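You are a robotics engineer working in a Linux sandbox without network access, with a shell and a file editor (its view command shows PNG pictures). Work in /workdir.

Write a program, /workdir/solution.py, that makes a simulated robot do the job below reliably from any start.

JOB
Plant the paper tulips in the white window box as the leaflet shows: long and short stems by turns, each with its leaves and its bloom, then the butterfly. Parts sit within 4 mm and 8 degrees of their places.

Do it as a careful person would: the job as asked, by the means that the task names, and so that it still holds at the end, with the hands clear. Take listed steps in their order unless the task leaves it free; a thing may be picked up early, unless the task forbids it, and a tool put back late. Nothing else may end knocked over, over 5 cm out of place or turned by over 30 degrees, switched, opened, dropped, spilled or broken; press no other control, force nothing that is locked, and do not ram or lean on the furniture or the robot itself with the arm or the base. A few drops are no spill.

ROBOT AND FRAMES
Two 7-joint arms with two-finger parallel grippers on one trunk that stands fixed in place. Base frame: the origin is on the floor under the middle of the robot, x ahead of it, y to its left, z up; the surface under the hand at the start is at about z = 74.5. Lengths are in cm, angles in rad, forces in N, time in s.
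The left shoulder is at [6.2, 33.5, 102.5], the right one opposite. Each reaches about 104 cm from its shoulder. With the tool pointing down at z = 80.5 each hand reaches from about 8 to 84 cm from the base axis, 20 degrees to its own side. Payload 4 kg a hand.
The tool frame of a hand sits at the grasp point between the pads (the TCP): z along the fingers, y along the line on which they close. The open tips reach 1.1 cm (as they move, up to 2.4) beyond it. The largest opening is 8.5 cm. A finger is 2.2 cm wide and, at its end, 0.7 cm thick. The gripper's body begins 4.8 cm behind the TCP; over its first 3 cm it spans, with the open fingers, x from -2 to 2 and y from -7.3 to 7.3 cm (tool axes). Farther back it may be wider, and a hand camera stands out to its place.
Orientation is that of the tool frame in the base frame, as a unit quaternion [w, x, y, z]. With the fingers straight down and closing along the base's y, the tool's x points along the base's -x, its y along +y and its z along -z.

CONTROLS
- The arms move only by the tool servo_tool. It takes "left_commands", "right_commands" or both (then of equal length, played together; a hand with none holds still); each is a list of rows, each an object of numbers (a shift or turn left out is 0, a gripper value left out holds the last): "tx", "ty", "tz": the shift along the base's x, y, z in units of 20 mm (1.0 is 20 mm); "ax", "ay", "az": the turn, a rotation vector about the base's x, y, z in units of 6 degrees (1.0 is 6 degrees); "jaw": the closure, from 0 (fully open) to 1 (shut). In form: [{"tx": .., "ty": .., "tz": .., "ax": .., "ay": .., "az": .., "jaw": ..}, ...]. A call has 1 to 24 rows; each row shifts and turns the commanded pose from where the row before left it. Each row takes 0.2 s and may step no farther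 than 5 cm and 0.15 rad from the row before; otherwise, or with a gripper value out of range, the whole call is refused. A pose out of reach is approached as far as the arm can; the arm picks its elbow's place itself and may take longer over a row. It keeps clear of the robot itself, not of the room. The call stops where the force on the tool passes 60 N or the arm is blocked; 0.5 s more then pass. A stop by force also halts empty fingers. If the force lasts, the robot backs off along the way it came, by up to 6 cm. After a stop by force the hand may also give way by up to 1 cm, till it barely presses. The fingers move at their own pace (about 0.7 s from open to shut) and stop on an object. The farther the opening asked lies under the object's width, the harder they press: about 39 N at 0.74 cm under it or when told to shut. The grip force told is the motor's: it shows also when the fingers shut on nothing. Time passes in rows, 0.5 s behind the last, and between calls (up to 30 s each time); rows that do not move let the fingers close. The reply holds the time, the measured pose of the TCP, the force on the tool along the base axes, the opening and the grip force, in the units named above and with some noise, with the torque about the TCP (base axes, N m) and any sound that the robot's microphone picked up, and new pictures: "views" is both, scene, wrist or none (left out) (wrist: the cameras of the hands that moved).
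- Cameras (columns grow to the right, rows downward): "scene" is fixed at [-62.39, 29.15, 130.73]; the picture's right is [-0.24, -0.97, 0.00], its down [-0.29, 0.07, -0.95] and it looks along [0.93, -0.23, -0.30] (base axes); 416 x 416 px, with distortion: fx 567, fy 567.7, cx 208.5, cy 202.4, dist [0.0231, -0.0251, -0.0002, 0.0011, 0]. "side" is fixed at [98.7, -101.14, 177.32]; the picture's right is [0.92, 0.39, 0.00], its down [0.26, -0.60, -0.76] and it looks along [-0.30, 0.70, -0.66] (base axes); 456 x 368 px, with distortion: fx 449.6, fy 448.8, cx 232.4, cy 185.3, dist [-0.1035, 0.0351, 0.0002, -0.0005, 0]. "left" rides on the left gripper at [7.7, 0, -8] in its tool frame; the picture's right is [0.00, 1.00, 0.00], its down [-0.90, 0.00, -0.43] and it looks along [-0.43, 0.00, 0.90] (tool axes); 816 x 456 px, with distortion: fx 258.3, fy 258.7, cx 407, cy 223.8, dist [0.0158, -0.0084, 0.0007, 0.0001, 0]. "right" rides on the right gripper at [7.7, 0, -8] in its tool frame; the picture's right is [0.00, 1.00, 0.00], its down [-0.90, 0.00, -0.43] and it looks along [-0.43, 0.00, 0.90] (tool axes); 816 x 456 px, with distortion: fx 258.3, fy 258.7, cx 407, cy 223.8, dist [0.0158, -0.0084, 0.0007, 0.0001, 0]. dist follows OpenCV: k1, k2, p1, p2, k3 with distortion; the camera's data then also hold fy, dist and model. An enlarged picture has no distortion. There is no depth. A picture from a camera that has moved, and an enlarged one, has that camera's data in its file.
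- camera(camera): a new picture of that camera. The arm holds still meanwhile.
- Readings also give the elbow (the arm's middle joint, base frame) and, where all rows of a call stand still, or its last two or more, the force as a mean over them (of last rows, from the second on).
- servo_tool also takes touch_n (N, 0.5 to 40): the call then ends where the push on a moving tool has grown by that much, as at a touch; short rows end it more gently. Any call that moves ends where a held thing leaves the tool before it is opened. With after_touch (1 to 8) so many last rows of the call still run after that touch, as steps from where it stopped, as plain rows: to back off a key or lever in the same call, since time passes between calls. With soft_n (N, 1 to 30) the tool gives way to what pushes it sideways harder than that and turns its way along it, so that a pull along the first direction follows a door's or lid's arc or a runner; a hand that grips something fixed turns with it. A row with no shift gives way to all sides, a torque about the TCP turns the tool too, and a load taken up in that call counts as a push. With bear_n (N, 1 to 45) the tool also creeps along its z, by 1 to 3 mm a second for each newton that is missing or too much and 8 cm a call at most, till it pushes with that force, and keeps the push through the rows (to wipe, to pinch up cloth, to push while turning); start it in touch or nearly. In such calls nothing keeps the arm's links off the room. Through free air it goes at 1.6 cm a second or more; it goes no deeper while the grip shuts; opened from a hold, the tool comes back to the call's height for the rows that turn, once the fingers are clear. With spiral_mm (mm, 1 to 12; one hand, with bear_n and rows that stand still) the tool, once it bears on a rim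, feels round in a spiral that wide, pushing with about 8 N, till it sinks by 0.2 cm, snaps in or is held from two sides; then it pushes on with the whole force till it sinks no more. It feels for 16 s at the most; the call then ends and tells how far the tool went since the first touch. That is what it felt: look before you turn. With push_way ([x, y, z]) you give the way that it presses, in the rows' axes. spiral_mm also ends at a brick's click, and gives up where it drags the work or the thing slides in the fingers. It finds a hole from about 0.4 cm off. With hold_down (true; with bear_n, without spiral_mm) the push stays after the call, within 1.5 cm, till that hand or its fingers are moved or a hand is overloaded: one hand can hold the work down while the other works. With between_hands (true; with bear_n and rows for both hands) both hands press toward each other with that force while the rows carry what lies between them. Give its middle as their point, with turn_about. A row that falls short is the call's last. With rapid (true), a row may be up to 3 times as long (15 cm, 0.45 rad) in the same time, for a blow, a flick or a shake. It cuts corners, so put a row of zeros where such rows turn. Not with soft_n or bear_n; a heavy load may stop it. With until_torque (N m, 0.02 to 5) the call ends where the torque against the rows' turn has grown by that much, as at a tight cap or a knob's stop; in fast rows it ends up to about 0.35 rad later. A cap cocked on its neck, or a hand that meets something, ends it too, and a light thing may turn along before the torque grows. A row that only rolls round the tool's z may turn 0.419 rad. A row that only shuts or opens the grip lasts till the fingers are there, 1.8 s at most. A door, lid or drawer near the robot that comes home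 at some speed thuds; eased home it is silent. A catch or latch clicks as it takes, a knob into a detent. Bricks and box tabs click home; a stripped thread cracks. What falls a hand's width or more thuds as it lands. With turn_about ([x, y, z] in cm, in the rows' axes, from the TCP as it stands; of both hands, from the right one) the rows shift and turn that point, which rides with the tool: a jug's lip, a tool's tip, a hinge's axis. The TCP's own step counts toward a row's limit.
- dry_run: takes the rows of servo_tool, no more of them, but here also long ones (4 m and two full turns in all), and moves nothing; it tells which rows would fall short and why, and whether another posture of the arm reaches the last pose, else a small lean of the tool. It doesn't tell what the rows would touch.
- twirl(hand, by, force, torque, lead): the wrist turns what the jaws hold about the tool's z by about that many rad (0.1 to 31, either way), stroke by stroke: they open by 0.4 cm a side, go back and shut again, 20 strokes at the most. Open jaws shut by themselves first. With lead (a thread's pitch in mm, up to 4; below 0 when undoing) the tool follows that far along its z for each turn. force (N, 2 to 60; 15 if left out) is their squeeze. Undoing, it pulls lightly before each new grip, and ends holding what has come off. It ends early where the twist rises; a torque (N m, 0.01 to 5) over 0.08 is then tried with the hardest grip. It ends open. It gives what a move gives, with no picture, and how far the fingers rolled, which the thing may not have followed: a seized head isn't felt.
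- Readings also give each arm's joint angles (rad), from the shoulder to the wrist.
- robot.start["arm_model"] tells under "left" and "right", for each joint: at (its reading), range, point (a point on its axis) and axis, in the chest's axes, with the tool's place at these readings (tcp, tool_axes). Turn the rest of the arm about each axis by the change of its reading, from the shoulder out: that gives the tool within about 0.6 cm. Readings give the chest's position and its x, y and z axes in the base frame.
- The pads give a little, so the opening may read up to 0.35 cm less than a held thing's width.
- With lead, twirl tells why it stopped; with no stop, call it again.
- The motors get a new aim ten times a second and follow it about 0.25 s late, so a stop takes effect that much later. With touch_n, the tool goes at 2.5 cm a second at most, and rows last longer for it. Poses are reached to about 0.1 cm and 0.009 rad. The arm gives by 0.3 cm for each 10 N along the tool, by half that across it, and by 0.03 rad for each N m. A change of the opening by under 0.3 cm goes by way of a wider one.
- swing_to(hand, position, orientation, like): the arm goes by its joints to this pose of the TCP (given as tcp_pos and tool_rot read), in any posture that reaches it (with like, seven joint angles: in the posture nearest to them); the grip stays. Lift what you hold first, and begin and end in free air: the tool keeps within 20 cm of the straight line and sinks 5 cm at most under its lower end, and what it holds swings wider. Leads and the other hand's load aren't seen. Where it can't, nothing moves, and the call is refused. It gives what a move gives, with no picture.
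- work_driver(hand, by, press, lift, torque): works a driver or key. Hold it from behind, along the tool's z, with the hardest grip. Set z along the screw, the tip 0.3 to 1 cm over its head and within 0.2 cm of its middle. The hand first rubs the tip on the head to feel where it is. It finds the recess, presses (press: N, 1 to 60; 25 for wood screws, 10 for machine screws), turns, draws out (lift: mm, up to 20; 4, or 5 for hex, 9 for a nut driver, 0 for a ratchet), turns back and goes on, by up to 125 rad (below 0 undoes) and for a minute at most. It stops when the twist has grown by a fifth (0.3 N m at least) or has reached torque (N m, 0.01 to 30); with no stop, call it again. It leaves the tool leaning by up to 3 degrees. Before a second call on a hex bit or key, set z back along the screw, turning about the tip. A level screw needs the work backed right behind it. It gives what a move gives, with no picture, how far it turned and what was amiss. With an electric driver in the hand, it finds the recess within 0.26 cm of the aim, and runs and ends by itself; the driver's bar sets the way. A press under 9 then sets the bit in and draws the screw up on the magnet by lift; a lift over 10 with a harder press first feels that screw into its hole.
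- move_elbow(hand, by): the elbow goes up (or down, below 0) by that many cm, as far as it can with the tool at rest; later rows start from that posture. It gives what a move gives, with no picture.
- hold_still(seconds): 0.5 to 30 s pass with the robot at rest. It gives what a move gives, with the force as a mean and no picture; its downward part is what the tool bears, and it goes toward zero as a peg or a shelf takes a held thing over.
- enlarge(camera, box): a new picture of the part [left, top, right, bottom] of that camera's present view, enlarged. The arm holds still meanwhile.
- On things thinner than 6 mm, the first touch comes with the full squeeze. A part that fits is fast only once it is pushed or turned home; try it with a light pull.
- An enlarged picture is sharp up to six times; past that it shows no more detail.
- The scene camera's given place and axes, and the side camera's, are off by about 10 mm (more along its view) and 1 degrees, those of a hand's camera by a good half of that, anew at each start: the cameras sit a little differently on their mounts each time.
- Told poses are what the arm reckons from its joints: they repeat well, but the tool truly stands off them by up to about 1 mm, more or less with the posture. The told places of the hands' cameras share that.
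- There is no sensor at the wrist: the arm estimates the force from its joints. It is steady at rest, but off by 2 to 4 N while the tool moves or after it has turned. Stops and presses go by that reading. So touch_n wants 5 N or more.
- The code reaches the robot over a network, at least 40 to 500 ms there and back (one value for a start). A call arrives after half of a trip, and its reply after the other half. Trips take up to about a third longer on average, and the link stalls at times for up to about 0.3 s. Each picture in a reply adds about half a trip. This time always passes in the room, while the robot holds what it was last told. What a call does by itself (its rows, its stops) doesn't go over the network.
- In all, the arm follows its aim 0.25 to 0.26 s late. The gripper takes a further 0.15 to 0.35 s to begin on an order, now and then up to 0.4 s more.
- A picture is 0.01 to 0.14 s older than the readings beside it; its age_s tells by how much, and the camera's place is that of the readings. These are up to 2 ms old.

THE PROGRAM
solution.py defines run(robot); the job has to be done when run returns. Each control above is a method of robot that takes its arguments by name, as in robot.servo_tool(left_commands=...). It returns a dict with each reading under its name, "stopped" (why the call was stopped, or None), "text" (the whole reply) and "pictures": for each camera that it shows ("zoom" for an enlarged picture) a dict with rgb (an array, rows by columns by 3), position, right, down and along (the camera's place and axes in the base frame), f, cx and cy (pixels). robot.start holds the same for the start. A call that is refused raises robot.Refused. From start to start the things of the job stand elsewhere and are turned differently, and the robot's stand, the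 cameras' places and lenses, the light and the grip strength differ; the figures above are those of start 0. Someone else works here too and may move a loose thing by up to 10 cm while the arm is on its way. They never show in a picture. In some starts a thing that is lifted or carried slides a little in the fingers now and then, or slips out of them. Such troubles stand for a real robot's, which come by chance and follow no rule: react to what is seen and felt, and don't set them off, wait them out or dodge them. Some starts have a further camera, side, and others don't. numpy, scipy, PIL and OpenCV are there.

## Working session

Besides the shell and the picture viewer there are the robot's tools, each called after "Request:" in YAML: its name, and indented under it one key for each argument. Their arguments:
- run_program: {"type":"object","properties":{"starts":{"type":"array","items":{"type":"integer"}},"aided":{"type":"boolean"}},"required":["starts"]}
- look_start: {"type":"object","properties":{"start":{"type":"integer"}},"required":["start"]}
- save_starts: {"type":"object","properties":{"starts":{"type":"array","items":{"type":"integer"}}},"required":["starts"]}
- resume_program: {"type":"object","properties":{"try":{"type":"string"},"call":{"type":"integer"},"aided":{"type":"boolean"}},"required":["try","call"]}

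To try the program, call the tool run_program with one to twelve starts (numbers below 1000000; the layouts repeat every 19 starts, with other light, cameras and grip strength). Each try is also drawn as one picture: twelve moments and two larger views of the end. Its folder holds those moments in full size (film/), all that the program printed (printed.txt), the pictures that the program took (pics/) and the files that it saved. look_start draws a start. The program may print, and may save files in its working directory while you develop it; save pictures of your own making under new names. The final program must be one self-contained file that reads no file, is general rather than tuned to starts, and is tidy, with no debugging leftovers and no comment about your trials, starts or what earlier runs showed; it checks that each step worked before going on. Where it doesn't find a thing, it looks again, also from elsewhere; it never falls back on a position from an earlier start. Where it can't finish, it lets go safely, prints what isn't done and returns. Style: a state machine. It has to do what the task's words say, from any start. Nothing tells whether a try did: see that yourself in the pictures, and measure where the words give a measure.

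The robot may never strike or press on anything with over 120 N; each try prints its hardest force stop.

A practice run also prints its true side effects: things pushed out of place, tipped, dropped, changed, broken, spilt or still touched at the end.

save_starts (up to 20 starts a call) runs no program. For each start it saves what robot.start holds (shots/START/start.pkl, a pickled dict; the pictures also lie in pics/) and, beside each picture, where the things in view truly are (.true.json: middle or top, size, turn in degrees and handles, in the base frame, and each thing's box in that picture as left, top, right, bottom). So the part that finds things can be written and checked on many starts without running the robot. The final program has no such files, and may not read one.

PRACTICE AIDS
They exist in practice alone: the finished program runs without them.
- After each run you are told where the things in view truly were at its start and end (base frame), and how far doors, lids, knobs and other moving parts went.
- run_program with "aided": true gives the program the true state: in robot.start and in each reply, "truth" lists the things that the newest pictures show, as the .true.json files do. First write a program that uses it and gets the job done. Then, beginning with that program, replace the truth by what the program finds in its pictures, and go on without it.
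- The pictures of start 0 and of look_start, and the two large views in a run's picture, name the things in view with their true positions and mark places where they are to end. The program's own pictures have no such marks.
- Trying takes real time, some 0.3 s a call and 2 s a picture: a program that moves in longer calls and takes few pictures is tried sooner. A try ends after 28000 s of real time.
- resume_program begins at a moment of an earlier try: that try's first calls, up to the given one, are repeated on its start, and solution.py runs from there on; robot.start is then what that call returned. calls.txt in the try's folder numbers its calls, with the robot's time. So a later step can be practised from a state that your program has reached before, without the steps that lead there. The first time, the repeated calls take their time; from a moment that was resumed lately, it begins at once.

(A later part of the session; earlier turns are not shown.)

```bash
cd /workdir && cat src/d_arm* src/e_view* src/f_box*
```

```text
# ---------------------------------------------------------------------------------------------
# Moving an arm


class Setback(Exception):
    """A step did not work."""


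class NoWay(Setback):
    """The hand finds no clear way to a pose."""


def hand_pose(position, heading, tilt):
    """The tool pose with the fingers down, tilted away from the robot, and the camera on the far side."""
    return moved(turn(Z, heading) @ turn(Y, -tilt) @ turn(X, 180), position)


@lru_cache(maxsize=None)
def roomy_postures(side):
    """Postures with the hand high over the table."""
    toward = np.sign(SHOULDERS[side][1])
    spots = ((44, 22 * toward, 118), (60, 5 * toward, 122), (46, -4 * toward, 120))
    tools = [hand_pose(spot, 0, tilt) @ spin for spot in spots for tilt in (0, 40, 80) for spin in turns_about_z(4)]
    joints, cost, _ = all_postures(side, np.array(tools))
    upright = len(ELBOW_SWIVELS) // 2
    return joints[:, :, upright][np.isfinite(cost[:, :, upright])]


class Trip:
    """The ways to a tool pose. The servo leads the hand out of the clutter and into it;
    in the open, the servo or a swing of the joints carries it over."""

    STEP, TOP = 1.3, SURFACE_HEIGHT + 42
    MOVES = np.array([move for move in product((-1, 0, 1), (-1, 0, 1), (0, 1)) if any(move)])

    def __init__(self, arm, obstacles, opening, load=None):
        self.arm, self.side, self.obstacles, self.opening, self.load = arm, arm.side, obstacles, opening, load
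        self.swings = {}

    def gaps(self, tools):
        return self.obstacles.hand_gap(tools, self.opening, self.load)

    def is_clear(self, path, margin, growth=0.15):
        """Whether the hand keeps the margin, or near the ends as much as it has there."""
        gaps = self.gaps(path)
        come = np.r_[0, np.cumsum(length(np.diff(path[:, :3, 3], axis=0)) + angle_between(path[1:], path[:-1]) / 5)]
        needed = np.minimum(gaps[0] + growth * come, max(gaps[-1], 0.5) + growth * (come[-1] - come)) - 0.3
        return (gaps >= np.minimum(needed, margin)).all()

    def way_up(self, tool):
        """Tool poses in small steps from this one up into the open, or as high as a way is found."""
        queue, seen, best = [(0, 0, [(0, 0, 0)], self.gaps(tool[None])[0])], {(0, 0, 0)}, [(0, 0, 0)]
        while queue and len(seen) < 2500 and tool[2, 3] + self.STEP * best[-1][2] < self.TOP:
            _, cost, trail, widest = heappop(queue)
            best = trail if trail[-1][2] > best[-1][2] else best
            cells = [cell for cell in map(tuple, trail[-1] + self.MOVES) if cell not in seen]
            if cells:
                seen.update(cells)
                tools = moved(np.tile(tool, (len(cells), 1, 1)), self.STEP * np.array(cells))
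                for cell, gap, strain in zip(cells, self.gaps(tools), best_postures(self.side, tools)[0]):
                    if gap >= min(widest - 0.25, 1.2) and np.isfinite(strain):
                        total = cost + length(np.subtract(cell, trail[-1])) + max(2.5 - gap, 0) + strain / 2
                        heappush(queue, (total - 4 * cell[2], total, trail + [cell], max(widest, gap)))
        return moved(np.tile(tool, (len(best), 1, 1)), self.STEP * np.array(best))

    def track(self, joints, path):
        """The joint angles along a path, as far as the servo follows it with the arm clear of the room."""
        track, elbows = follow(self.side, joints, path)
        clear = self.obstacles.arm_gap(path[:len(track)], elbows) > 1 if len(track) else []
        return track[:np.argmin([*clear, False])]

    def goal_postures(self, onward):
        """Joint angles at the start of a path from which the servo can follow it, the nearest and easiest first."""
        found = []
        for guide in {len(onward) // 2, 0}:
            joints, cost, _ = (values[0] for values in all_postures(self.side, onward[guide][None]))
            cost = cost + 0.15 * ((joints - self.arm.joints) ** 2).sum(-1)
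            for branch, swivel in enumerate(cost.argmin(1)):
                if np.isfinite(cost[branch, swivel]):
                    back = self.track(joints[branch, swivel], onward[guide::-1])
                    if len(back) > guide and len(self.track(back[-1], onward)) == len(onward):
                        found.append((cost[branch, swivel], back[-1]))
        found = [joints for _, joints in sorted(found, key=lambda entry: entry[0])]
        return [joints for i, joints in enumerate(found) if all(length(joints - other) > 1 for other in found[:i])][:3]

    def arc(self, first, last):
        """The tool's poses and the elbow's places in a swing."""
        frames = [arm_frames(self.side, joints) for joints in line(first, last, 0.06)]
        return np.array([tool for tool, _, _ in frames]), np.array([points[3] for _, _, points in frames])

    def can_swing(self, postures):
        for first, last in zip(postures, postures[1:]):
            key = (*first, *last)
            if key not in self.swings:
                arc, elbows = self.arc(first, last)
                before_trunk = min(arc[:, 0, 3].min(), backed(arc, HAND_LENGTH)[:, 0, 3].min()) > 14
                self.swings[key] = before_trunk and self.obstacles.arm_gap(arc, elbows).min() > 1 and self.is_clear(arc, 2.5, 0.3)
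            if not self.swings[key]:
                return False
        return True

    def sweep(self, postures):
        """How high a swing takes the tool, plus how far it strays aside."""
        places = self.arc(*postures)[0][:, :3, 3]
        return places[:, 2].max() + cKDTree(line(places[0, :2], places[-1, :2], 1)).query(places[:, :2])[0].max()

    def can_servo(self, leave, arrive, onward, with_ease):
        across = straight_path([leave[-1], arrive[-1]], 1.5)
        if not self.is_clear(across, 1.5):
            return False
        path = np.vstack([leave, across, arrive[::-1], onward])
        track = self.track(self.arm.joints, path)
        if len(track) < len(path) or not with_ease:
            return len(track) == len(path)
        joints, (strain, elbow) = track[-len(onward)], best_postures(self.side, onward[:1])
        return length(arm_frames(self.side, joints)[2][3] - elbow[0]) < 18 and joint_strain(joints) < strain[0] + 1

    def ways(self, goal, then, low):
        """The ways, lowest first: the poses to leave by, the postures to swing through, and the poses to arrive by.
        A load goes aslant where it can, so that it is not high up near the table's edge."""
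        def up_to(way, height):
            return way[:np.searchsorted(way[:, 2, 3], height - 0.1) + 1]

        start, onward = self.arm.tool, straight_path([goal, *then], 2.0)
        if self.can_servo(start[None], goal[None], onward, with_ease=True):
            yield start[None], [], goal[None]
        ends = self.goal_postures(onward)
        if not ends:
            return
        out, into = self.way_up(start), self.way_up(goal)
        firsts = np.vstack([self.arm.joints, self.track(self.arm.joints, out)[1:]])
        lasts = [np.vstack([end, self.track(end, into)[1:]]) for end in ends]
        heights = np.unique(np.minimum(max(start[2, 3], goal[2, 3]) + np.array([0, 4, 9, 15, 22, 40]), self.TOP))
        rises, unease = ([], 25) if self.load is None else ([0, 4, 9], 6)
        options = []
        for height in heights:
            leave, arrive = up_to(out[:len(firsts)], height), up_to(into, height)
            swings = [[firsts[len(leave) - 1], last[len(arrive) - 1]] for last in lasts if len(last) >= len(arrive)]
            options += [(self.sweep(swing) + 4 + joint_strain(swing[1]), leave, swing, arrive, True) for swing in swings]
            for top, with_ease in product({height, *np.minimum(start[2, 3] + rises, height)}, (True, False)):
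                options.append(((top + height) / 2 + unease * (not with_ease), up_to(leave, top), [], arrive, with_ease))
        for height, leave, swing, arrive, with_ease in sorted(options, key=lambda option: option[0]):
            if low and height > heights[0] + 14:
                return
            if self.can_swing(swing) if swing else self.can_servo(leave, arrive, onward, with_ease):
                yield leave, swing, arrive
        for count, last in product(() if low else (1, 2), lasts):
            chains = ([firsts[-1], *stops, last[-1]] for stops in product(roomy_postures(self.side), repeat=count))
            for swing in filter(self.can_swing, sorted(chains, key=lambda swing: length(np.diff(swing, axis=0)).sum())[:300]):
                yield out[:len(firsts)], swing, into[:len(last)]


def corners_of(path):
    """The poses of a path without those that it runs straight through."""
    steps = np.diff(path[:, :3, 3], axis=0)
    return [tool for tool, bend in zip(path, [1, *length(np.diff(steps, axis=0)), 1]) if bend > 0.01]


class Arm:
    def __init__(self, robot, side):
        self.robot, self.side = robot, side
        self.camera_error = np.eye(4)
        self.calibrated = self.parked = False
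        self.read(robot.start)
        self.opening = self.width

    @property
    def reluctance(self):
        """The cost of using this arm. The right one does the work wherever it can."""
        return 0 if self.side == "right" else 2 if self.calibrated else 5

    @property
    def lowest(self):
        return carry(self.tool, hand_shape(round(self.width, 1)).corners)[:, 2].min()

    def read(self, reply):
        w, x, y, z = reply[f"{self.side}_tool_rot"]
        self.tool = pose(reply[f"{self.side}_tcp_pos"], Rotation.from_quat([x, y, z, w]).as_matrix())
        self.joints = np.array(reply[f"{self.side}_joint angles"])
        self.width = reply[f"{self.side}_grip_width"]
        self.force = np.array(reply[f"{self.side}_wrist_force"])
        self.stopped = reply.get("stopped")

    def play(self, rows, **options):
        """Runs servo rows; False if they were stopped."""
        for first in range(0, len(rows), 24):
            try:
                self.read(self.robot.servo_tool(**{f"{self.side}_commands": rows[first:first + 24]}, **options))
            except self.robot.Refused as refusal:
                raise Setback(f"the move was refused ({refusal})")
            if self.stopped:
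                return False
        return True

    def jaw(self, opening):
        self.opening = float(np.clip(opening, 0, FULL_OPENING))
        return {"jaw": 1 - self.opening / FULL_OPENING}

    def glide(self, stops, pace=4.0, opening=None, **options):
        """Moves along straight lines through the stops, by pace cm a row."""
        rows = []
        for start, end in zip([self.tool, *stops], stops):
            path = straight_path([start, end], pace, min(0.14, 0.06 * pace))
            shift, swivel = (path[1] - start)[:3, 3] / 2, np.degrees(rotation_between(start, path[1])) / 6
            row = dict(zip(("tx", "ty", "tz", "ax", "ay", "az"), map(float, (*shift, *swivel))))
            rows += [dict(row) for _ in path[1:]] + [{"tx": 0.0}]
        if opening is not None:
            rows[0].update(self.jaw(opening))
        return self.play(rows[:-1], **options)

    def set_fingers(self, opening):
        self.play([self.jaw(opening), {"tx": 0.0}])

    def sink(self, height, pace, touch):
        """Goes straight down until the TCP is at this height; False if it touches something first."""
        return self.tool[2, 3] < height + 0.03 or self.glide([moved(self.tool, (height - self.tool[2, 3]) * Z)], pace, touch_n=touch)

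    def withdraw(self, shift, obstacles):
        """Shifts the hand as far as the way is clear and the joints can follow."""
        trip, path = Trip(self, obstacles, self.width), straight_path([self.tool, moved(self.tool, shift)], 1.5)
        path = path[:len(follow(self.side, self.joints, path)[0])]
        while len(path) > 1 and not trip.is_clear(path, 0.5, 0):
            path = path[:-1]
        if len(path) > 1:
            self.glide([path[-1]], pace=2.0)

    def is_at(self, goal, tolerance=0.6):
        return length((goal - self.tool)[:3, 3]) < tolerance and angle_between(goal, self.tool) < 4 * tolerance

    def settle(self, goal, point, tolerance=0.05):
        """Trims the pose until a point of the tool frame is where the goal pose puts it."""
        for _ in range(4):
            miss = carry(goal, point) - carry(self.tool, point)
            skew = angle_between(goal, self.tool) > 0.7
            if length(miss * (1, 1, 0.4)) < tolerance and not skew:
                break
            self.glide([goal if skew else moved(self.tool, miss)], pace=1.0)

    def swing(self, postures):
        """Goes by the joints through the postures, in short stretches; False if that is refused or stopped."""
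        for first, last in zip(postures, postures[1:]):
            for joints in np.linspace(first, last, int(np.abs(last - first)[:6].max() / 1.2) + 2)[1:]:
                tool = arm_frames(self.side, joints)[0]
                x, y, z, w = Rotation.from_matrix(tool[:3, :3]).as_quat().tolist()
                try:
                    self.read(self.robot.swing_to(hand=self.side, position=tool[:3, 3].tolist(),
                                                  orientation=[w, x, y, z], like=joints.tolist()))
                except self.robot.Refused:
                    return False
                if self.stopped or np.abs(self.joints - joints).max() > 0.5:
                    return False
        return True

    def travel(self, goal, obstacles, opening=None, load=None, then=(), low=False):
        """Goes to the goal by a clear way, if asked by a low one, in a posture that can go on through the poses in then."""
        self.parked = False
        for failures in range(6):
            trip = Trip(self, obstacles, max(opening or 0, self.width), load)
            ways = list(islice(trip.ways(goal, then, low), failures // 2 + 1))
            if not ways:
                break
            leave, postures, arrive = ways[-1]
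            out, into = corners_of(leave)[1:], corners_of(arrive[::-1])
            if not postures:
                self.glide(out + into, opening=opening)
            elif self.glide(out) and self.swing(postures):
                self.glide(into, opening=opening)
            if self.stopped:
                raise Setback(f"stopped on the way ({self.stopped})")
            if self.is_at(goal):
                return
        raise NoWay("no clear way")

    def photograph(self, points=None):
        """A view of the hand camera: all of it, or enlarged round some points."""
        whole = np.array([816, 456])
        half, middle = whole / 2, whole / 2
        if points is not None:
            local = carry(inverse(self.tool @ CAMERA_MOUNT @ self.camera_error), points)
            pixels = middle + 258 * local[:, :2] / np.maximum(local[:, 2:], 2)
            half = half * np.clip(((np.ptp(pixels, axis=0) + 36) / whole).max(), 0.18, 1)
            middle = np.clip((pixels.min(0) + pixels.max(0)) / 2, half, whole - half)
        box = np.round([*(middle - half), *(middle + half)]).astype(int).tolist()
        return View(self.robot.enlarge(camera=self.side, box=box)["pictures"]["zoom"], self)


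# ---------------------------------------------------------------------------------------------
# Pictures

# The ranges of hue in degrees and of saturation: in plain light, and where the picture glares.
COLOURS = {
    "red": ((-8, 11, 0.5, 1), (-6, 11, 0.42, 1)),
    "orange": ((11, 33, 0.55, 1), (11, 42, 0.48, 1)),
    "yellow": ((35, 65, 0.58, 1), (42, 65, 0.38, 1)),
    "green": ((70, 150, 0.25, 1), (70, 150, 0.2, 1)),
    "blue": ((170, 228, 0.2, 1), (170, 228, 0.15, 1)),
    "purple": ((245, 295, 0.25, 1), (245, 293, 0.15, 1)),
    "pink": ((300, 352, 0.22, 1), (293, 350, 0.09, 1)),
    "wood": ((25, 50, 0.22, 0.62), (25, 62, 0.15, 0.5)),
}


class View:
    """One picture of a hand camera."""

    def __init__(self, picture, arm):
        self.rgb, self.arm, self.opening = picture["rgb"], arm, arm.width
        self.focal, self.centre = picture["f"], np.array([picture["cx"], picture["cy"]])
        self.told = frame(picture["position"], picture["down"], picture["along"])
        self.size = np.array(self.rgb.shape[1::-1])

    @property
    def tool(self):
        return self.told @ inverse(CAMERA_MOUNT)

    @property
    def camera(self):
        return self.told @ self.arm.camera_error

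    @property
    def eye(self):
        return self.camera[:3, 3]

    def project(self, points, camera=None):
        """The pixels and depths of points."""
        local = carry(inverse(self.camera if camera is None else camera), points)
        depth = np.maximum(local[..., 2], 0.5)
        return self.centre + self.focal * local[..., :2] / depth[..., None], depth

    def contains(self, pixels, border=0):
        return ((pixels >= border) & (pixels <= self.size - 1 - border)).all(-1)

    def on_level(self, pixels, height):
        """The points at this height that show at these pixels."""
        rays = np.c_[(pixels - self.centre) / self.focal, np.ones(len(pixels))] @ self.camera[:3, :3].T
        return self.eye + rays * (height - self.eye[2]) / np.minimum(rays[:, 2:], -1e-3)

    @cached_property
    def colours(self):
        """An image with one bit for each of the colours."""
        smooth = cv2.GaussianBlur(self.rgb.astype(np.float32) / 255, (0, 0), 0.5)
        hue, saturation, value = cv2.split(cv2.cvtColor(smooth, cv2.COLOR_RGB2HSV))

        def within(first, last, palest, fullest):
            return ((hue - first) % 360 < last - first) & (saturation > palest) & (saturation <= fullest)

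        masks = [np.where(value > 0.955, within(*glaring), within(*plain)) for plain, glaring in COLOURS.values()]
        tinted = (saturation * value > 0.035) & ((saturation > 0.3) | (value > 0.4))
        return np.packbits(masks, axis=0, bitorder="little")[0] * tinted

    def mask(self, colour):
        """Which pixels have this colour."""
        return self.colours & (1 << list(COLOURS).index(colour)) > 0

    def read(self, image, pixels):
        """An image's values at the nearest pixels."""
        columns, rows = np.moveaxis(np.clip(np.round(pixels), 0, self.size - 1).astype(int), -1, 0)
        return image[rows, columns]

    def shows(self, points, screens):
        """Whether points lie in the picture, with neither the hand nor a screen before them."""
        to_tool = inverse(self.tool)
        by_hand = hand_shape(round(self.opening, 1)).hide(carry(to_tool, self.eye), carry(to_tool, points), 0.1)
        pixels, depth = self.project(points)
        return self.contains(pixels, 3) & (depth > 3) & ~by_hand & ~screens.hide(self.eye, points, 0.15)

    def hull(self, points):
        """The indices of the points that span their convex outline, in turn, and their pixels."""
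        pixels = self.project(points)[0]
        order = cv2.convexHull(pixels.astype(np.float32), returnPoints=False).ravel()
        return order, pixels[order]

    def cover(self, parts):
        """The pixels that these parts cover or nearly touch."""
        image = np.zeros(self.rgb.shape[:2], np.uint8)
        for part in parts:
            if self.project(part.middle)[1] > part.shape.radius:
                for piece in part.shape.pieces:
                    cv2.fillConvexPoly(image, np.round(self.hull(carry(part.place, piece))[1]).astype(np.int32), 1)
        return cv2.dilate(image, np.ones((5, 5), np.uint8)) > 0

    def edge_offsets(self, pixels, normals, colour, reach):
        """How far along each normal the colour's nearest outer edge lies, in pixels; inf without one."""
        steps = np.arange(-int(reach) - 2, int(reach) + 3)
        inside = self.read(self.mask(colour), pixels[:, None] + steps[:, None] * normals[:, None])
        leaving = inside[:, :-2] & ~inside[:, 1:-1] & ~inside[:, 2:]
        nearest = np.where(leaving, np.abs(steps[:-2] + 0.5), np.inf).argmin(1)
        offsets = steps[nearest] + 0.5
        span = np.linspace(-2.25, 2.25, 10) * np.clip(self.focal / 400, 1, 1.8)
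        for _ in range(2):
            across = (pixels[:, None] + (offsets[:, None] + span)[..., None] * normals[:, None]).astype(np.float32)
            profile = cv2.remap(self.rgb, across[..., 0], across[..., 1], cv2.INTER_LINEAR).astype(float)
            profile -= profile[:, -1:]
            share = (profile * profile[:, :1]).sum(-1) / ((profile[:, :1] ** 2).sum(-1) + 1)
            offsets = offsets + np.clip(np.clip(share, 0, 1).sum(1) - 5, -2, 2) * (span[1] - span[0])
        return np.where(leaving.any(1) & (length(profile[:, 0]) > 12), offsets, np.inf)


# ---------------------------------------------------------------------------------------------
# Finding the window box, and calibrating a hand camera on its holes


def dark_spots(view, radius):
    """Pixels of small dark spots on a brownish ground, the plainest first."""
    rgb = view.rgb.astype(np.float32) + 8
    shade = np.log(rgb.mean(2))
    kernel = cv2.getStructuringElement(cv2.MORPH_ELLIPSE, (2 * int(radius * 1.8) + 3,) * 2)
    depth = cv2.morphologyEx(cv2.GaussianBlur(shade, (0, 0), radius / 2), cv2.MORPH_BLACKHAT, kernel)
    around = cv2.GaussianBlur(rgb, (0, 0), 2 * radius)
    brown = (around[..., 0] > 1.1 * around[..., 2]) & (around[..., 0] > around[..., 1])
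    rows, columns = np.nonzero((depth == cv2.dilate(depth, kernel)) & (depth > 0.12) & brown)
    order = np.argsort(-depth[rows, columns])[:120]
    return np.c_[columns, rows][order].astype(float)


def box_likeness(view, kit):
    """The share of a window box at this frame that shows as brown soil between white rims."""
    spots = np.array([[(x, side * y, SOIL_LEVEL) for y in (1.4, 2.8, 3.0, 3.2, 3.4, 3.6, 3.8)]
                      for x in np.arange(-1.0, 29) for side in (-1, 1)])
    seen = view.read(view.rgb, view.project(carry(kit, spots))[0]).astype(float)
    soil, rim = seen[:, 0], seen[:, 1:].min(2).max(1)
    return np.mean((soil[:, 0] > 1.1 * soil[:, 2]) & (soil[:, 0] > soil[:, 1]) & (rim > 1.5 * soil[:, 2]))


def find_kit(view):
    """The kit's frame, from a row of six dark spots in the window box; None if the view shows no such row."""
    level = SURFACE_HEIGHT + MAT_THICKNESS + SOIL_LEVEL
    spots = view.on_level(dark_spots(view, 0.5 * view.focal / (view.eye[2] - level)), level)
    spots = spots[length(spots - view.eye) < 110]
    best, least = None, 0.35
    if len(spots) < len(HOLES):
        return None
    tree = cKDTree(spots)
    for first, last in combinations(spots, 2):
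        if abs(length(last - first) / HOLES[-1, 0] - 1) < 0.12:
            if np.cross(Z, last - first) @ first < 0:
                first, last = last, first
            miss = tree.query(first + HOLES[:, :1] / HOLES[-1, 0] * (last - first))[0].max()
            if miss < least:
                kit = frame(first - SOIL_LEVEL * Z, np.cross(Z, last - first), Z)
                if box_likeness(view, kit) > 0.7:
                    best, least = kit, miss
    return best


def hole_pixel(view, hole, reach):
    """The middle of the round dark hole that shows within reach cm of its expected place, or None."""
    pixel, depth = view.project(hole)
    scale = view.focal / depth
    half = int((reach + 1.0) * scale) + 2
    if not view.contains(pixel, half):
        return None
    corner = np.round(pixel).astype(int) - half
    patch = view.rgb[corner[1]:corner[1] + 2 * half + 1, corner[0]:corner[0] + 2 * half + 1].astype(np.float32)
    shade = cv2.GaussianBlur(patch.mean(2), (0, 0), 0.6)
    rim = carry(pose(hole), round_piece((0.5, 0)))
    spread = np.cov((view.project(rim)[0] - pixel).T, bias=True) * 2
    offsets = np.indices(shade.shape)[::-1].reshape(2, -1).T

    def radii(middle):
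        away = offsets - middle
        return np.sqrt((away @ np.linalg.inv(spread) * away).sum(1)).reshape(shade.shape)

    smooth = cv2.GaussianBlur(shade, (0, 0), 0.25 * scale)
    contrast = smooth / (cv2.GaussianBlur(np.minimum(shade, np.median(shade)), (0, 0), 0.9 * scale) + 1)
    middle = offsets[np.where(length(offsets - half) < reach * scale, contrast.ravel(), 9).argmin()].astype(float)
    for _ in range(4):
        radius = radii(middle)
        ring, core = shade[(radius > 1.35) & (radius < 1.9)], shade[radius < 0.6]
        if len(core) < 3 or np.median(core) > 0.75 * np.median(ring):
            return None
        ground, dark = np.median(ring), np.median(core)
        weights = np.clip(2 * (ground - shade) / (ground - dark) - 0.5, 0, 1) * (radius < 1.45)
        middle = weights.ravel() @ offsets / weights.sum()
    fill = weights.sum() / (np.pi * np.sqrt(np.linalg.det(spread)))
    plain = np.percentile(np.abs(ring - ground), 90) < 0.6 * (ground - dark)
    return corner + middle if plain and 0.5 < fill < 1.4 else None


def calibrate(arm, views, kit, holes, kit_is_known):
    """Fits the camera's true seat on the hand to the holes in the views. Returns the kit's frame, fitted too."""
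    def unpack(values):
        place = twisted(kit, np.r_[values[6:9], 0, 0, values[9]], kit[:3, 3])
        return twisted(np.eye(4), values[:6], np.zeros(3)), place

    def misses(values):
        error, place = unpack(values)
        result = [values / np.r_[0.6, 0.6, 1.0, [0.012] * 3, kit_spread, [0.03] * 3 * len(views)]]
        for view, slack, found in zip(views, values[10:].reshape(-1, 3), sightings):
            camera = moved(view.told @ error, slack)
            result += [(view.project(carry(place, hole), camera)[0] - pixel) / 0.25 for hole, pixel in found]
        return np.concatenate(result)

    kit_spread = (0.04, 0.04, 0.04, 0.001) if kit_is_known else (3, 3, 0.06, 0.1)
    values, place = np.zeros(10 + 3 * len(views)), kit
    for reach in (2.0, 0.8, 0.4):
        pixels = [[(hole, hole_pixel(view, carry(place, hole), reach)) for hole in holes] for view in views]
        sightings = [[(hole, pixel) for hole, pixel in row if pixel is not None] for row in pixels]
        sightings = [found if len(found) >= 3 else [] for found in sightings]
        if sum(map(bool, sightings)) < 4:
            raise Setback("too few views of the holes")
        fit = least_squares(misses, values, loss="soft_l1", f_scale=1.5)
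        values = fit.x
        arm.camera_error, place = unpack(values)
    if np.median(np.abs(fit.fun[len(values):])) > 2:
        arm.camera_error = np.eye(4)
        raise Setback("the views of the holes disagree")
    arm.calibrated = True
    return kit if kit_is_known else place
```

```bash
cd /workdir && cat src/g_fit* src/i_watch*
```

```text
# ---------------------------------------------------------------------------------------------
# Fitting a part's shape to pictures


def outline(view, shape, place):
    """Points on the shape's outline in a view, their outward normals, and the piece of each."""
    scale = view.focal / view.project(carry(place, shape.middle))[1]
    points, normals, owners, hulls = [], [], [], []
    for index, piece in enumerate(shape.pieces):
        corners = carry(place, piece)
        order, pixels = view.hull(corners)
        sides = np.roll(pixels, -1, 0) - pixels
        outward = unit(sides[:, ::-1] * (1, -1))
        ends = np.cumsum(length(sides))
        marks = np.linspace(0, ends[-1], int(np.clip(ends[-1] / scale / 0.25, 4, 200)), endpoint=False) + 0.01
        side = np.minimum(np.searchsorted(ends, marks), len(ends) - 1)
        left = ((ends[side] - marks) / (length(sides)[side] + 1e-9))[:, None]
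        points.append(left * corners[order[side]] + (1 - left) * corners[np.roll(order, -1)[side]])
        normals.append(outward[side])
        owners.append(np.full(len(side), index))
        hulls.append((outward, (outward * pixels).sum(1)))
    points, normals, owners = map(np.concatenate, (points, normals, owners))
    beyond = view.project(points)[0] + 1.5 * normals
    free = np.all([(beyond @ outward.T - limits).max(1) > 0 for outward, limits in hulls], axis=0)
    return points[free], normals[free], owners[free]


@dataclass
class Tally:
    """How many points of an outline lie on an edge, how many do not, and what share of it shows."""
    agreeing: int
    failing: int
    shown: float

    @property
    def confirms(self):
        return self.shown > 0.2 and self.agreeing > 1.5 * self.failing

    @property
    def refutes(self):
        return self.shown > 0.3 and self.agreeing < 0.7 * self.failing


class Sight:
    """What one view can tell of one part."""

    def __init__(self, view, part, place, scene):
        self.view, self.part, self.screens = view, part, scene.screens()
        depth = view.project(carry(place, part.shape.middle))[1]
        self.clutter = view.cover(other for other in scene.located(but=[part])
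                                  if other.colour == part.colour or view.project(other.middle)[1] < depth)

    def edges(self, place, reach):
        """The outline's points that show, their normals, the offsets in cm of the edges seen beside
        them, the blur of these in cm, and the share of the outline that shows."""
        view, part = self.view, self.part
        points, normals, owners = outline(view, part.shape, place)
        pixels, depth = view.project(points)
        shown = view.shows(points, self.screens) & ~view.read(self.clutter, pixels)
        points, normals, owners, pixels, depth = (v[shown] for v in (points, normals, owners, pixels, depth))
        scale, offsets = view.focal / depth, np.full(len(points), np.inf)
        wooden = (owners == 0) & (part.shape is BUTTERFLY)
        for colour, some in (("wood", wooden), (part.colour, ~wooden)):
            if some.any():
                offsets[some] = view.edge_offsets(pixels[some], normals[some], colour, reach * scale.mean())
        return points, normals, offsets / scale, 0.25 / scale + 0.002 * depth + 0.01, shown.sum() / max(len(shown), 1)

    def tally(self, place, slack=0.05):
        points, _, offsets, blur, shown = self.edges(place, 0.4 + 1.5 * slack)
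        stretch = length(points - self.view.eye) / self.view.project(points)[1]
        agreeing = int((np.abs(offsets) < slack * stretch + 1.5 * blur).sum())
        return Tally(agreeing, len(offsets) - agreeing, shown)

    def equations(self, place, reach, within):
        """Weighted rows that tie a small motion, in the frame within, to the edges."""
        points, normals, offsets, blur, _ = self.edges(place, reach)
        found = np.isfinite(offsets)
        points, normals, offsets, blur = (v[found] for v in (points, normals, offsets, blur))
        local = carry(inverse(self.view.camera), points)
        ways = np.c_[normals, -(normals * local[:, :2]).sum(1) / local[:, 2]] @ self.view.camera[:3, :3].T
        ways = ways @ within[:3, :3]
        weights = 0.35 / blur / (1 + (offsets / np.maximum(0.4 * reach, 2 * blur)) ** 2)
        return np.c_[ways, np.cross(carry(inverse(within), points), ways), offsets] * weights[:, None]


@dataclass
class Guess:
    """An expected place, with the spread of its shifts (cm) and turns (degrees) in some frame."""
    place: np.ndarray
    within: np.ndarray
    spread: tuple = (2, 2, 2, 40, 40, 40)


def fit_place(sights, guess, reaches, start=None):
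    """The place at which a part's outline best lies on the edges in all the views."""
    place = guess.place if start is None else start
    stiffness = 1 / np.r_[guess.spread[:3], np.radians(guess.spread[3:])]
    for reach in reaches:
        within = place @ inverse(guess.place) @ guess.within
        change = inverse(guess.within) @ within
        stray = np.r_[change[:3, 3], rotation_between(np.eye(4), change)]
        rows = np.vstack([np.c_[np.diag(stiffness), -stray * stiffness], np.diag([2, 2, 2, 6, 6, 6, 0])[:6],
                          *(sight.equations(place, reach, within) for sight in sights)])
        step = np.linalg.lstsq(rows[:, :6], rows[:, 6], rcond=None)[0]
        place = within @ twisted(np.eye(4), step, np.zeros(3)) @ inverse(within) @ place
    return place


def resting_guess(part, place, scene):
    """What to expect of a part near this place: that it is in a hole, on a stem, upright on a table, or none of these."""
    if part.shape in STEMS and place[2, 2] < 0:
        place = place @ part.shape.symmetries[-1]
    upright = frame(place[:3, 3], scene.kit[:3, 1] if part.shape in STEMS else place[:3, 1], Z)
    height = place[2, 3] - scene.kit[2, 3]
    holes = carry(scene.kit, np.vstack([HOLES, RACK_HOLES]))
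    nearest = length(holes[:, :2] - carry(place, part.shape.core * Z)[:2]).argmin()
    if part.shape in RODS and place[2, 2] > 0.9 and length((holes[nearest] - place[:3, 3])[:2]) < 2.2:
        foot = holes[nearest] - (HOLE_DEPTH if nearest < len(HOLES) else RACK_LEVEL) * Z
        if part.shape is BUTTERFLY and nearest >= len(HOLES):
            waist = foot + RACK_LEVEL / 2 * Z
            return Guess(pose(waist - RACK_LEVEL / 2 * place[:3, 2], place[:3, :3]), pose(waist), (0.1, 0.1, 0.15, 8, 8, 40))
        return Guess(pose(foot, upright[:3, :3]), pose(holes[nearest]), (0.1, 0.1, 0.15, 2, 2, 40))
    mouth = scene.mouth(part, place)
    if mouth is not None and height > SOIL_LEVEL - 1:
        on_stem = pose((*mouth[:2], place[2, 3]), upright[:3, :3])
        return Guess(on_stem, on_stem, (0.2, 0.2, 1, 2, 2, 40))
    spot = carry(inverse(scene.kit), place[:3, 3])[:2]
    if place[2, 2] > 0.99 and abs(height) < 0.5 and min(*(spot - MAT[0][:2]), *(MAT[1][:2] - spot)) > 1.5:
        return Guess(moved(upright, -height * Z), pose(place[:3, 3]), (2, 2, 0.12, 0.4, 0.4, 40))
    if place[2, 2] > 0.99 and height < 0.5:
        return Guess(upright, upright, (2, 2, 2, 0.4, 0.4, 40))
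    return Guess(place, pose(carry(place, part.shape.middle)))


def refit(part, place, sights, scene):
    """The part's place by these sights, starting from a rough one."""
    for reaches in ((0.9, 0.7, 0.5, 0.4), (0.3, 0.2, 0.15, 0.15)):
        place = fit_place(sights, resting_guess(part, place, scene), reaches)
    return scene.threaded(part, place)


def spread_of(sights, point):
    """The widest angle between the lines of sight to a point, in degrees."""
    rays = unit(np.reshape([sight.view.eye - point for sight in sights], (-1, 3)))
    return np.degrees(np.arccos(np.clip((rays @ rays.T).min(initial=1), -1, 1)))


HELD_REACHES = (0.8, 0.6, 0.4, 0.3, 0.2, 0.15, 0.15)


def fit_gripped(view, part, scene):
    """The place of an upright part that has been gripped and not yet lifted."""
    sight = Sight(view, part, part.place, scene)
    place = fit_place([sight], Guess(part.place, pose(part.middle), (0.2, 0.2, 0.15, 0.5, 0.5, 4)), HELD_REACHES)
    return place if sight.tally(place).confirms else part.place


def fit_held(view, part, scene):
    """The place of the part in the fingers; None if the view refutes it. It most likely sits as it did,
    else it has slid a little, else it has sagged and swung about the pads, else it sits askew."""
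    sight, pads = Sight(view, part, part.place, scene), backed(view.tool, -1.3)
    expected = len(sight.edges(part.place, 0.3)[0])

    def slid(sag, *degrees):
        return twisted(part.place, np.r_[-sag * Z, pads[:3, :3] @ np.radians(degrees)], pads[:3, 3])

    def merit(place):
        _, _, offsets, blur, _ = sight.edges(place, 0.3)
        return (np.exp(-(offsets / (1.5 * blur)) ** 2) - 0.3).sum() / max(len(offsets), expected, 1)

    swung = [slid(sag, 0, swing, 0) for sag, swing in product((0, 0.8, 1.8), (0, -10, 10, -25, 25, -45, 45))]
    askew = [slid(0, *degrees) for degrees in product((0, -14, 14), repeat=3)]
    usual = [(1, (0.1, 0.15, 0.1, 1.5, 1.5, 1.5), swung[:1]), (0.93, (0.25, 0.25, 0.25, 5, 5, 5), swung[:3]),
             (0.82, (1, 0.15, 1, 3, 20, 3), swung)]
    for cases in (usual, [(1, (0.4, 0.3, 0.4, 15, 15, 15), askew)]):
        fits = [(odds, fit_place([sight], Guess(part.place, pads, spread), HELD_REACHES, start))
                for odds, spread, starts in cases for start in starts]
        best = max(fits, key=lambda fit: fit[0] * merit(fit[1]))[1]
        if sight.tally(best).confirms:
            return best
        if not sight.tally(part.place, 0.2).refutes:
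            return part.place
    return None


# ---------------------------------------------------------------------------------------------
# Searching for parts

CELL = 0.5
SEARCH_CORNER, SEARCH_CELLS = np.array([-33, -31, -4.5]), np.array([204, 132, 60])


@lru_cache(maxsize=None)
def all_turns():
    """Orientations about 20 degrees apart."""
    return np.array([turn(Z, heading) @ turn(Y, tilt) @ turn(Z, spin)
                     for tilt in range(10, 180, 20) for spin in range(0, 360, 20)
                     for heading in np.linspace(0, 360, round(18 * np.sin(np.radians(tilt))), endpoint=False)])


class ColourHull:
    """The cells of space that have a colour in two views or more, and lack it in hardly any."""

    def __init__(self, views, colour, scene):
        self.views, self.grid = views, scene.kit @ pose(SEARCH_CORNER)
        self.screens, self.solids = scene.screens(), Boxes(scene.fixtures())
        coarse = np.argwhere(np.ones(SEARCH_CELLS // 3)) * 3 + 1
        near = self.holds(self.misses(coarse, colour), 1.2).reshape(SEARCH_CELLS // 3)
        cells = np.argwhere(np.kron(ndimage.binary_dilation(near), np.ones((3, 3, 3), bool)))
        cells = cells[self.solids.gap(self.points(cells)) > -0.3]
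        misses = self.misses(cells, colour)
        self.doubt = np.ones(SEARCH_CELLS, np.float32)
        self.doubt[tuple(cells.T)] = (np.nansum(np.minimum(misses, 1), 0) + 0.3) / (np.isfinite(misses).sum(0) + 1)
        cells = cells[self.holds(misses, 0)]
        self.cells = cells[self.screens.gap(self.points(cells)) > 0.7]

    def points(self, cells):
        return carry(self.grid, CELL * cells)

    def misses(self, cells, colour):
        """How far each view has each cell outside the colour, in cm; nan where it cannot tell."""
        result = np.full((len(self.views), len(cells)), np.nan, np.float32)
        for row, view in zip(result, self.views):
            own = view.mask(colour)
            if colour == "blue":
                own = ndimage.binary_closing(own, np.ones((11, 11)))
            outside = cv2.distanceTransform((~own).astype(np.uint8), cv2.DIST_L2, 3)
            others = np.any([view.mask(name) for name in COLOURS if name not in (colour, "wood")], axis=0)
            others = ndimage.binary_dilation(others) & (outside > 0)
            for first in range(0, len(cells), 8000):
                points = self.points(cells[first:first + 8000])
                pixels, depth = view.project(points)
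                known = view.shows(points, self.screens) & ~view.read(others, pixels)
                row[first:first + 8000][known] = (view.read(outside, pixels) * depth / view.focal)[known]
        return result

    @staticmethod
    def holds(misses, slack):
        votes = (misses < 0.2 + slack).sum(0)
        return (votes >= 2) & ((misses > 0.4 + slack).sum(0) <= votes // 5)

    def take_lump(self, known):
        """The largest connected group of cells that no known part accounts for; None if there is none."""
        for part in known:
            skin = cKDTree(carry(part.place, part.shape.skin))
            self.cells = self.cells[skin.query(self.points(self.cells), distance_upper_bound=1.2)[0] > 1.2]
        filled = np.zeros(SEARCH_CELLS, bool)
        filled[tuple(self.cells.T)] = True
        labels = ndimage.label(filled, np.ones((3, 3, 3)))[0][tuple(self.cells.T)]
        largest = labels == np.bincount(labels, minlength=1).argmax()
        return self.cells[largest] if largest.sum() >= 12 else None

    def discard(self, lump):
        self.cells = self.cells[cKDTree(lump).query(self.cells)[0] > 0]

    def places(self, shape, lump, turns, count):
        """Different places for a shape in a lump, with these turns, at which it best keeps within the colour."""
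        origins, probes = lump[np.argsort(self.doubt[tuple(lump.T)], kind="stable")[:400]], shape.points
        if shape is BUTTERFLY:
            origins = np.round(lump.mean(0)).astype(int) + np.array(list(product((-1, 0, 1), (-1, 0, 1), range(-2, 3))))
            probes = probes[probes[:, 1] > 0.45]
        probes = probes[::len(probes) // 40 + 1] - shape.core
        strides = np.array(self.doubt.strides) // self.doubt.itemsize
        offsets = np.round(carry(turns, probes) / CELL).astype(int) @ strides
        cost = np.array([self.doubt.take(origin + offsets, mode="clip").mean(1) for origin in origins @ strides])
        places, cost = moved(turns, CELL * origins[cost.argmin(0)]) @ pose(-shape.core), cost.min(0)
        if shape is BUTTERFLY:
            stick = carry(places, line((0, 0, 0.5), (0, 0, 9), 1.3)).reshape(-1, 3) / CELL
            misses = np.nan_to_num(np.minimum(self.misses(stick, "wood"), 1), nan=0.3).mean(0)
            cost += 0.3 * (misses + (self.solids.gap(self.points(stick)) < 0)).reshape(len(places), -1).mean(1)
        found = []
        for place in self.grid @ places[np.argsort(cost)[:200]]:
            if len(found) < count and all(shape.distance(place, other) > 0.5 * shape.radius for other in found):
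                found.append(place)
        return found

    def starts(self, shape, lump):
        """Likely places for a shape in a lump: at rest on a table, or leaning anyhow."""
        count = 9 if shape is BUTTERFLY else 1 if shape in STEMS else 2
        resting = [self.places(shape, lump, np.array(turns_about_z(36)) @ rest, count) for rest in shape.rests]
        return sum(resting, []) + self.places(shape, lump, all_turns(), count + 1)


class Match:
    """A part's best fit to some views from a rough place, and how well the views bear it out."""

    def __init__(self, part, start, views, scene):
        self.part, self.views, self.scene = part, views, scene
        sights = [Sight(view, part, start, scene) for view in views]
        self.place = refit(part, start, sights, scene)
        tallies = [sight.tally(self.place) for sight in sights]
        self.sights = [sight for sight, tally in zip(sights, tallies) if tally.confirms]
        self.agreeing, self.failing = sum(t.agreeing for t in tallies), sum(t.failing for t in tallies)
        self.score, self.middle = self.agreeing - self.failing, carry(self.place, part.shape.middle)

    @property
    def passes(self):
        """Whether views from different sides confirm it."""
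        in_the_open = Boxes(self.scene.fixtures()).gap(self.middle) > 0
        return in_the_open and self.score > 40 and spread_of(self.sights, self.middle) > 12

    @property
    def convinces(self):
        return self.passes and self.agreeing > 4 * self.failing

    def improved(self, hops):
        """The best of this match and those from places near it. The hops are in the part's frame."""
        starts = [self.place @ twisted(np.eye(4), hop, self.part.shape.middle) for hop in hops]
        return best_of([self, *(Match(self.part, start, self.views, self.scene) for start in starts)])

    def adopt(self):
        self.part.place, self.part.sights = self.place, []
        for sight in self.sights:
            self.part.keep(sight)


SPINS = np.outer((-0.6, 0.6), np.eye(6)[5])
HOPS = np.vstack([size * np.eye(6) for size in (-1, 1)] + [size * np.eye(6)[3:] for size in (-0.5, 0.5)])


def best_of(matches):
    return max(matches, key=lambda match: match.score)


def best_match(part, starts, points, views, scene):
    """The best match from these starts near some points."""
    def evidence(view):
        pixels, depth = view.project(points)
        return (view.read(view.mask(part.colour), pixels) & view.contains(pixels)).sum() * (view.focal / depth.mean()) ** 0.3

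    sights = [Sight(view, part, starts[0], scene) for view in sorted(views, key=evidence)[-3:]]
    places = [fit_place(sights, resting_guess(part, start, scene), (1.2, 0.9, 0.7, 0.5, 0.3)) for start in starts]
    places.sort(key=lambda place: sum(t.failing - t.agreeing for t in (sight.tally(place) for sight in sights)))
    best = best_of(Match(part, place, views, scene) for place in places[:3])
    return best if part.shape in STEMS else best.improved(SPINS)


def search(scene, views):
    """Locates those missing parts that show in two or more of the views."""
    for colour in dict.fromkeys(part.colour for part in scene.missing()):
        hull = ColourHull(views, colour, scene)
        for _ in range(16 if colour == "green" else 3):
            lump = hull.take_lump(scene.located())
            wanted = {part.name: part for part in scene.missing() if part.colour == colour}
            if lump is None or not wanted:
                break
            points = hull.points(lump)
            match = best_of(best_match(part, hull.starts(part.shape, lump) + likely_places(part, points, scene), points, views, scene)
                            for part in wanted.values())
            for _ in range(2):
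                if match.sights and not match.convinces:
                    match = match.improved(HOPS)
            if match.passes:
                match.adopt()
            else:
                hull.discard(lump)


def likely_places(part, points, scene):
    """Of the places that the leaflet gives for such a part, those near the points."""
    places = [scene.kit @ task.place for task in TASKS if task.name == part.name]
    return [place for place in places if length(points - carry(place, part.shape.core)).min() < 2]


# ---------------------------------------------------------------------------------------------
# Watching the table

SAFE_HEIGHT = 18


def looking_at(target, distance, heading, dip):
    """The tool pose whose camera sees the target, above the fingers, from a distance, by heading and dip."""
    camera = turn(Z, heading) @ turn(Y, dip) @ frame(-distance * X, -Z, X) @ turn(X, -12)
    return moved(camera, target) @ inverse(CAMERA_MOUNT)


def sightlines(tools, opening, points, screens):
    """The ways from the camera at each tool pose to each point, and how well the point would show, up to 1."""
    cameras = tools @ CAMERA_MOUNT
    local, rays = carry(inverse(cameras), points), points - cameras[:, None, :3, 3]
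    framed = (np.abs(local[..., :2]) < local[..., 2:] * (1.25, 0.72)).all(-1)
    hand = hand_shape(round(opening, 1))
    for row, tool, camera in zip(framed, tools, cameras):
        row &= ~hand.hide(CAMERA_MOUNT[:3, 3], carry(inverse(tool), points)) & ~screens.hide(camera[:3, 3], points)
    return unit(rays), framed * np.clip((62 - length(rays)) / 32, 0, 1)


def vantages(arm, points, earlier, scene):
    """Tool poses for a view of the points, the one that adds most to the earlier views first."""
    options = product(Shape.thin_out(points, 14), (30, 38), range(0, 360, 24), (45, 60, 75, 90))
    tools = np.array([looking_at(*option) for option in options])
    strain, elbows = best_postures(arm.side, tools)
    obstacles = scene.obstacles(keep_above=SAFE_HEIGHT)
    usable = np.isfinite(strain)
    usable[usable] = obstacles.hand_gap(tools[usable], arm.width) > 2.5
    usable[usable] = obstacles.arm_gap(tools[usable], elbows[usable]) > 3
    if not usable.any():
        return []
    tools, strain = tools[usable], strain[usable]
    rays, gain = sightlines(tools, arm.width, points, scene.screens())
    for view in earlier:
        old_rays, seen = sightlines(view.tool[None], view.opening, points, scene.screens())
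        gain *= (1 - seen * np.exp(-(length(rays - old_rays) / 0.45) ** 2)) * 0.55 ** seen
        gain *= 1 - 0.4 * np.exp(-(angle_between(tools, view.tool)[:, None] / 30) ** 2)
    merit = gain.sum(1) / (gain.sum(1).max() + 1e-9) - strain / 8 - angle_between(tools, arm.tool) / 1200
    return list(tools[np.argsort(-merit)[:10]])


def look(arm, scene, held=None):
    """Takes a view. The parts that it shows in their places keep it; those that it shows gone are doubted."""
    view = arm.photograph()
    for part in scene.located(but=[held]) if arm.calibrated else ():
        if view.contains(view.project(part.middle)[0], -40) and length(part.middle - view.eye) < 50:
            sight = Sight(view, part, part.place, scene)
            tally = sight.tally(part.place, 0.2 + part.leeway)
            if tally.confirms:
                part.keep(sight)
            elif tally.refutes:
                part.doubt(view)
    return view


def tour(arm, scene, points, count, earlier=()):
    """The earlier views, and so many more of the points from above all parts."""
    views = list(earlier)
    arm.withdraw(max(scene.kit[2, 3] + SAFE_HEIGHT + 1 - arm.lowest, 0) * Z, scene.obstacles())
    for _ in range(count):
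        obstacles = scene.obstacles(keep_above=min(SAFE_HEIGHT, arm.lowest - scene.kit[2, 3] - 1.5))
        for tool in vantages(arm, points, views, scene):
            try:
                arm.travel(tool, obstacles)
            except NoWay:
                continue
            views.append(look(arm, scene))
            break
    return views


def table_points(scene):
    """Points all over the table and its neighbour's near end, and on the rack."""
    points = [(x, y, 2) for x in range(-22, 66, 6) for y in range(-21, 28, 6)]
    points = carry(scene.kit, [*points, *RACK_HOLES + 11 * Z])
    return points[Boxes(scene.fixtures()).gap(points) > 0]


def align_camera(arm, views, scene):
    """Trims a camera's calibration until the located parts' outlines lie on their edges in the views."""
    for reach in (0.8, 0.5, 0.3, 0.3, 0.2, 0.2):
        rows = np.vstack([np.diag([3, 3, 3, 100, 100, 100, 0])[:6]] + [
            Sight(view, part, part.place, scene).equations(part.place, reach, view.camera)
            for view in views for part in scene.located() if view.contains(view.project(part.middle)[0])])
        step = np.linalg.lstsq(rows[:, :6], rows[:, 6], rcond=None)[0]
        arm.camera_error = arm.camera_error @ inverse(twisted(np.eye(4), step, np.zeros(3)))


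def free_holes(scene):
    """The holes with no part in or on them."""
    holes = np.vstack([HOLES, RACK_HOLES])
    return holes[scene.obstacles().tree.query(carry(scene.kit, holes + 1.5 * Z))[0] > 1.2]


def is_still_seated(part, views, scene):
    """Whether a part that was in a hole or on a stem may be taken to be there, if a little off."""
    tallies = [Sight(view, part, part.place, scene).tally(part.place, 0.45) for view in views]
    return scene.mouth(part, part.place) is not None and sum(t.confirms for t in tallies) >= sum(t.refutes for t in tallies)


def reseat(part, views, scene):
    """Gives a seated part another turn or height only where the views bear that out much better."""
    sights = [Sight(view, part, part.place, scene) for view in views]
    former = sum(tally.agreeing - tally.failing for tally in (sight.tally(part.place) for sight in sights))
    match = Match(part, part.place, views, scene)
    if part.shape not in STEMS and not match.convinces:
        match = match.improved(np.outer(np.arange(0.4, 2 * np.pi / len(part.shape.symmetries) - 0.2, 0.4), np.eye(6)[5]))
    if match.passes and match.score > former + 25:
        match.adopt()
    elif not part.sights:
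        part.sights = [sight for sight in sights if sight.tally(part.place, 0.2).confirms][-6:]


def reconsider(scene, views, doubted=()):
    """Settles the doubted parts by these views, and looks for the missing ones.
    A loose part that fits poorly where it was is searched for afresh."""
    fallbacks = []
    for part in doubted:
        former, part.doubted = part.place, False
        if is_still_seated(part, views, scene):
            reseat(part, views, scene)
        elif (match := Match(part, former, views, scene)).convinces:
            match.adopt()
        else:
            part.place, part.sights = None, []
            fallbacks.append(match)
        if part.place is None or part.shape.distance(part.place, former) > 0.4:
            part.alarms = []
    missing = scene.missing()
    search(scene, views)
    for match in fallbacks:
        if match.part.place is None and match.passes and all(length(match.middle - other.middle) > 2 for other in scene.located()):
            match.adopt()
    for part in missing:
        if part.place is not None:
            Match(part, part.place, views, scene).adopt()
```

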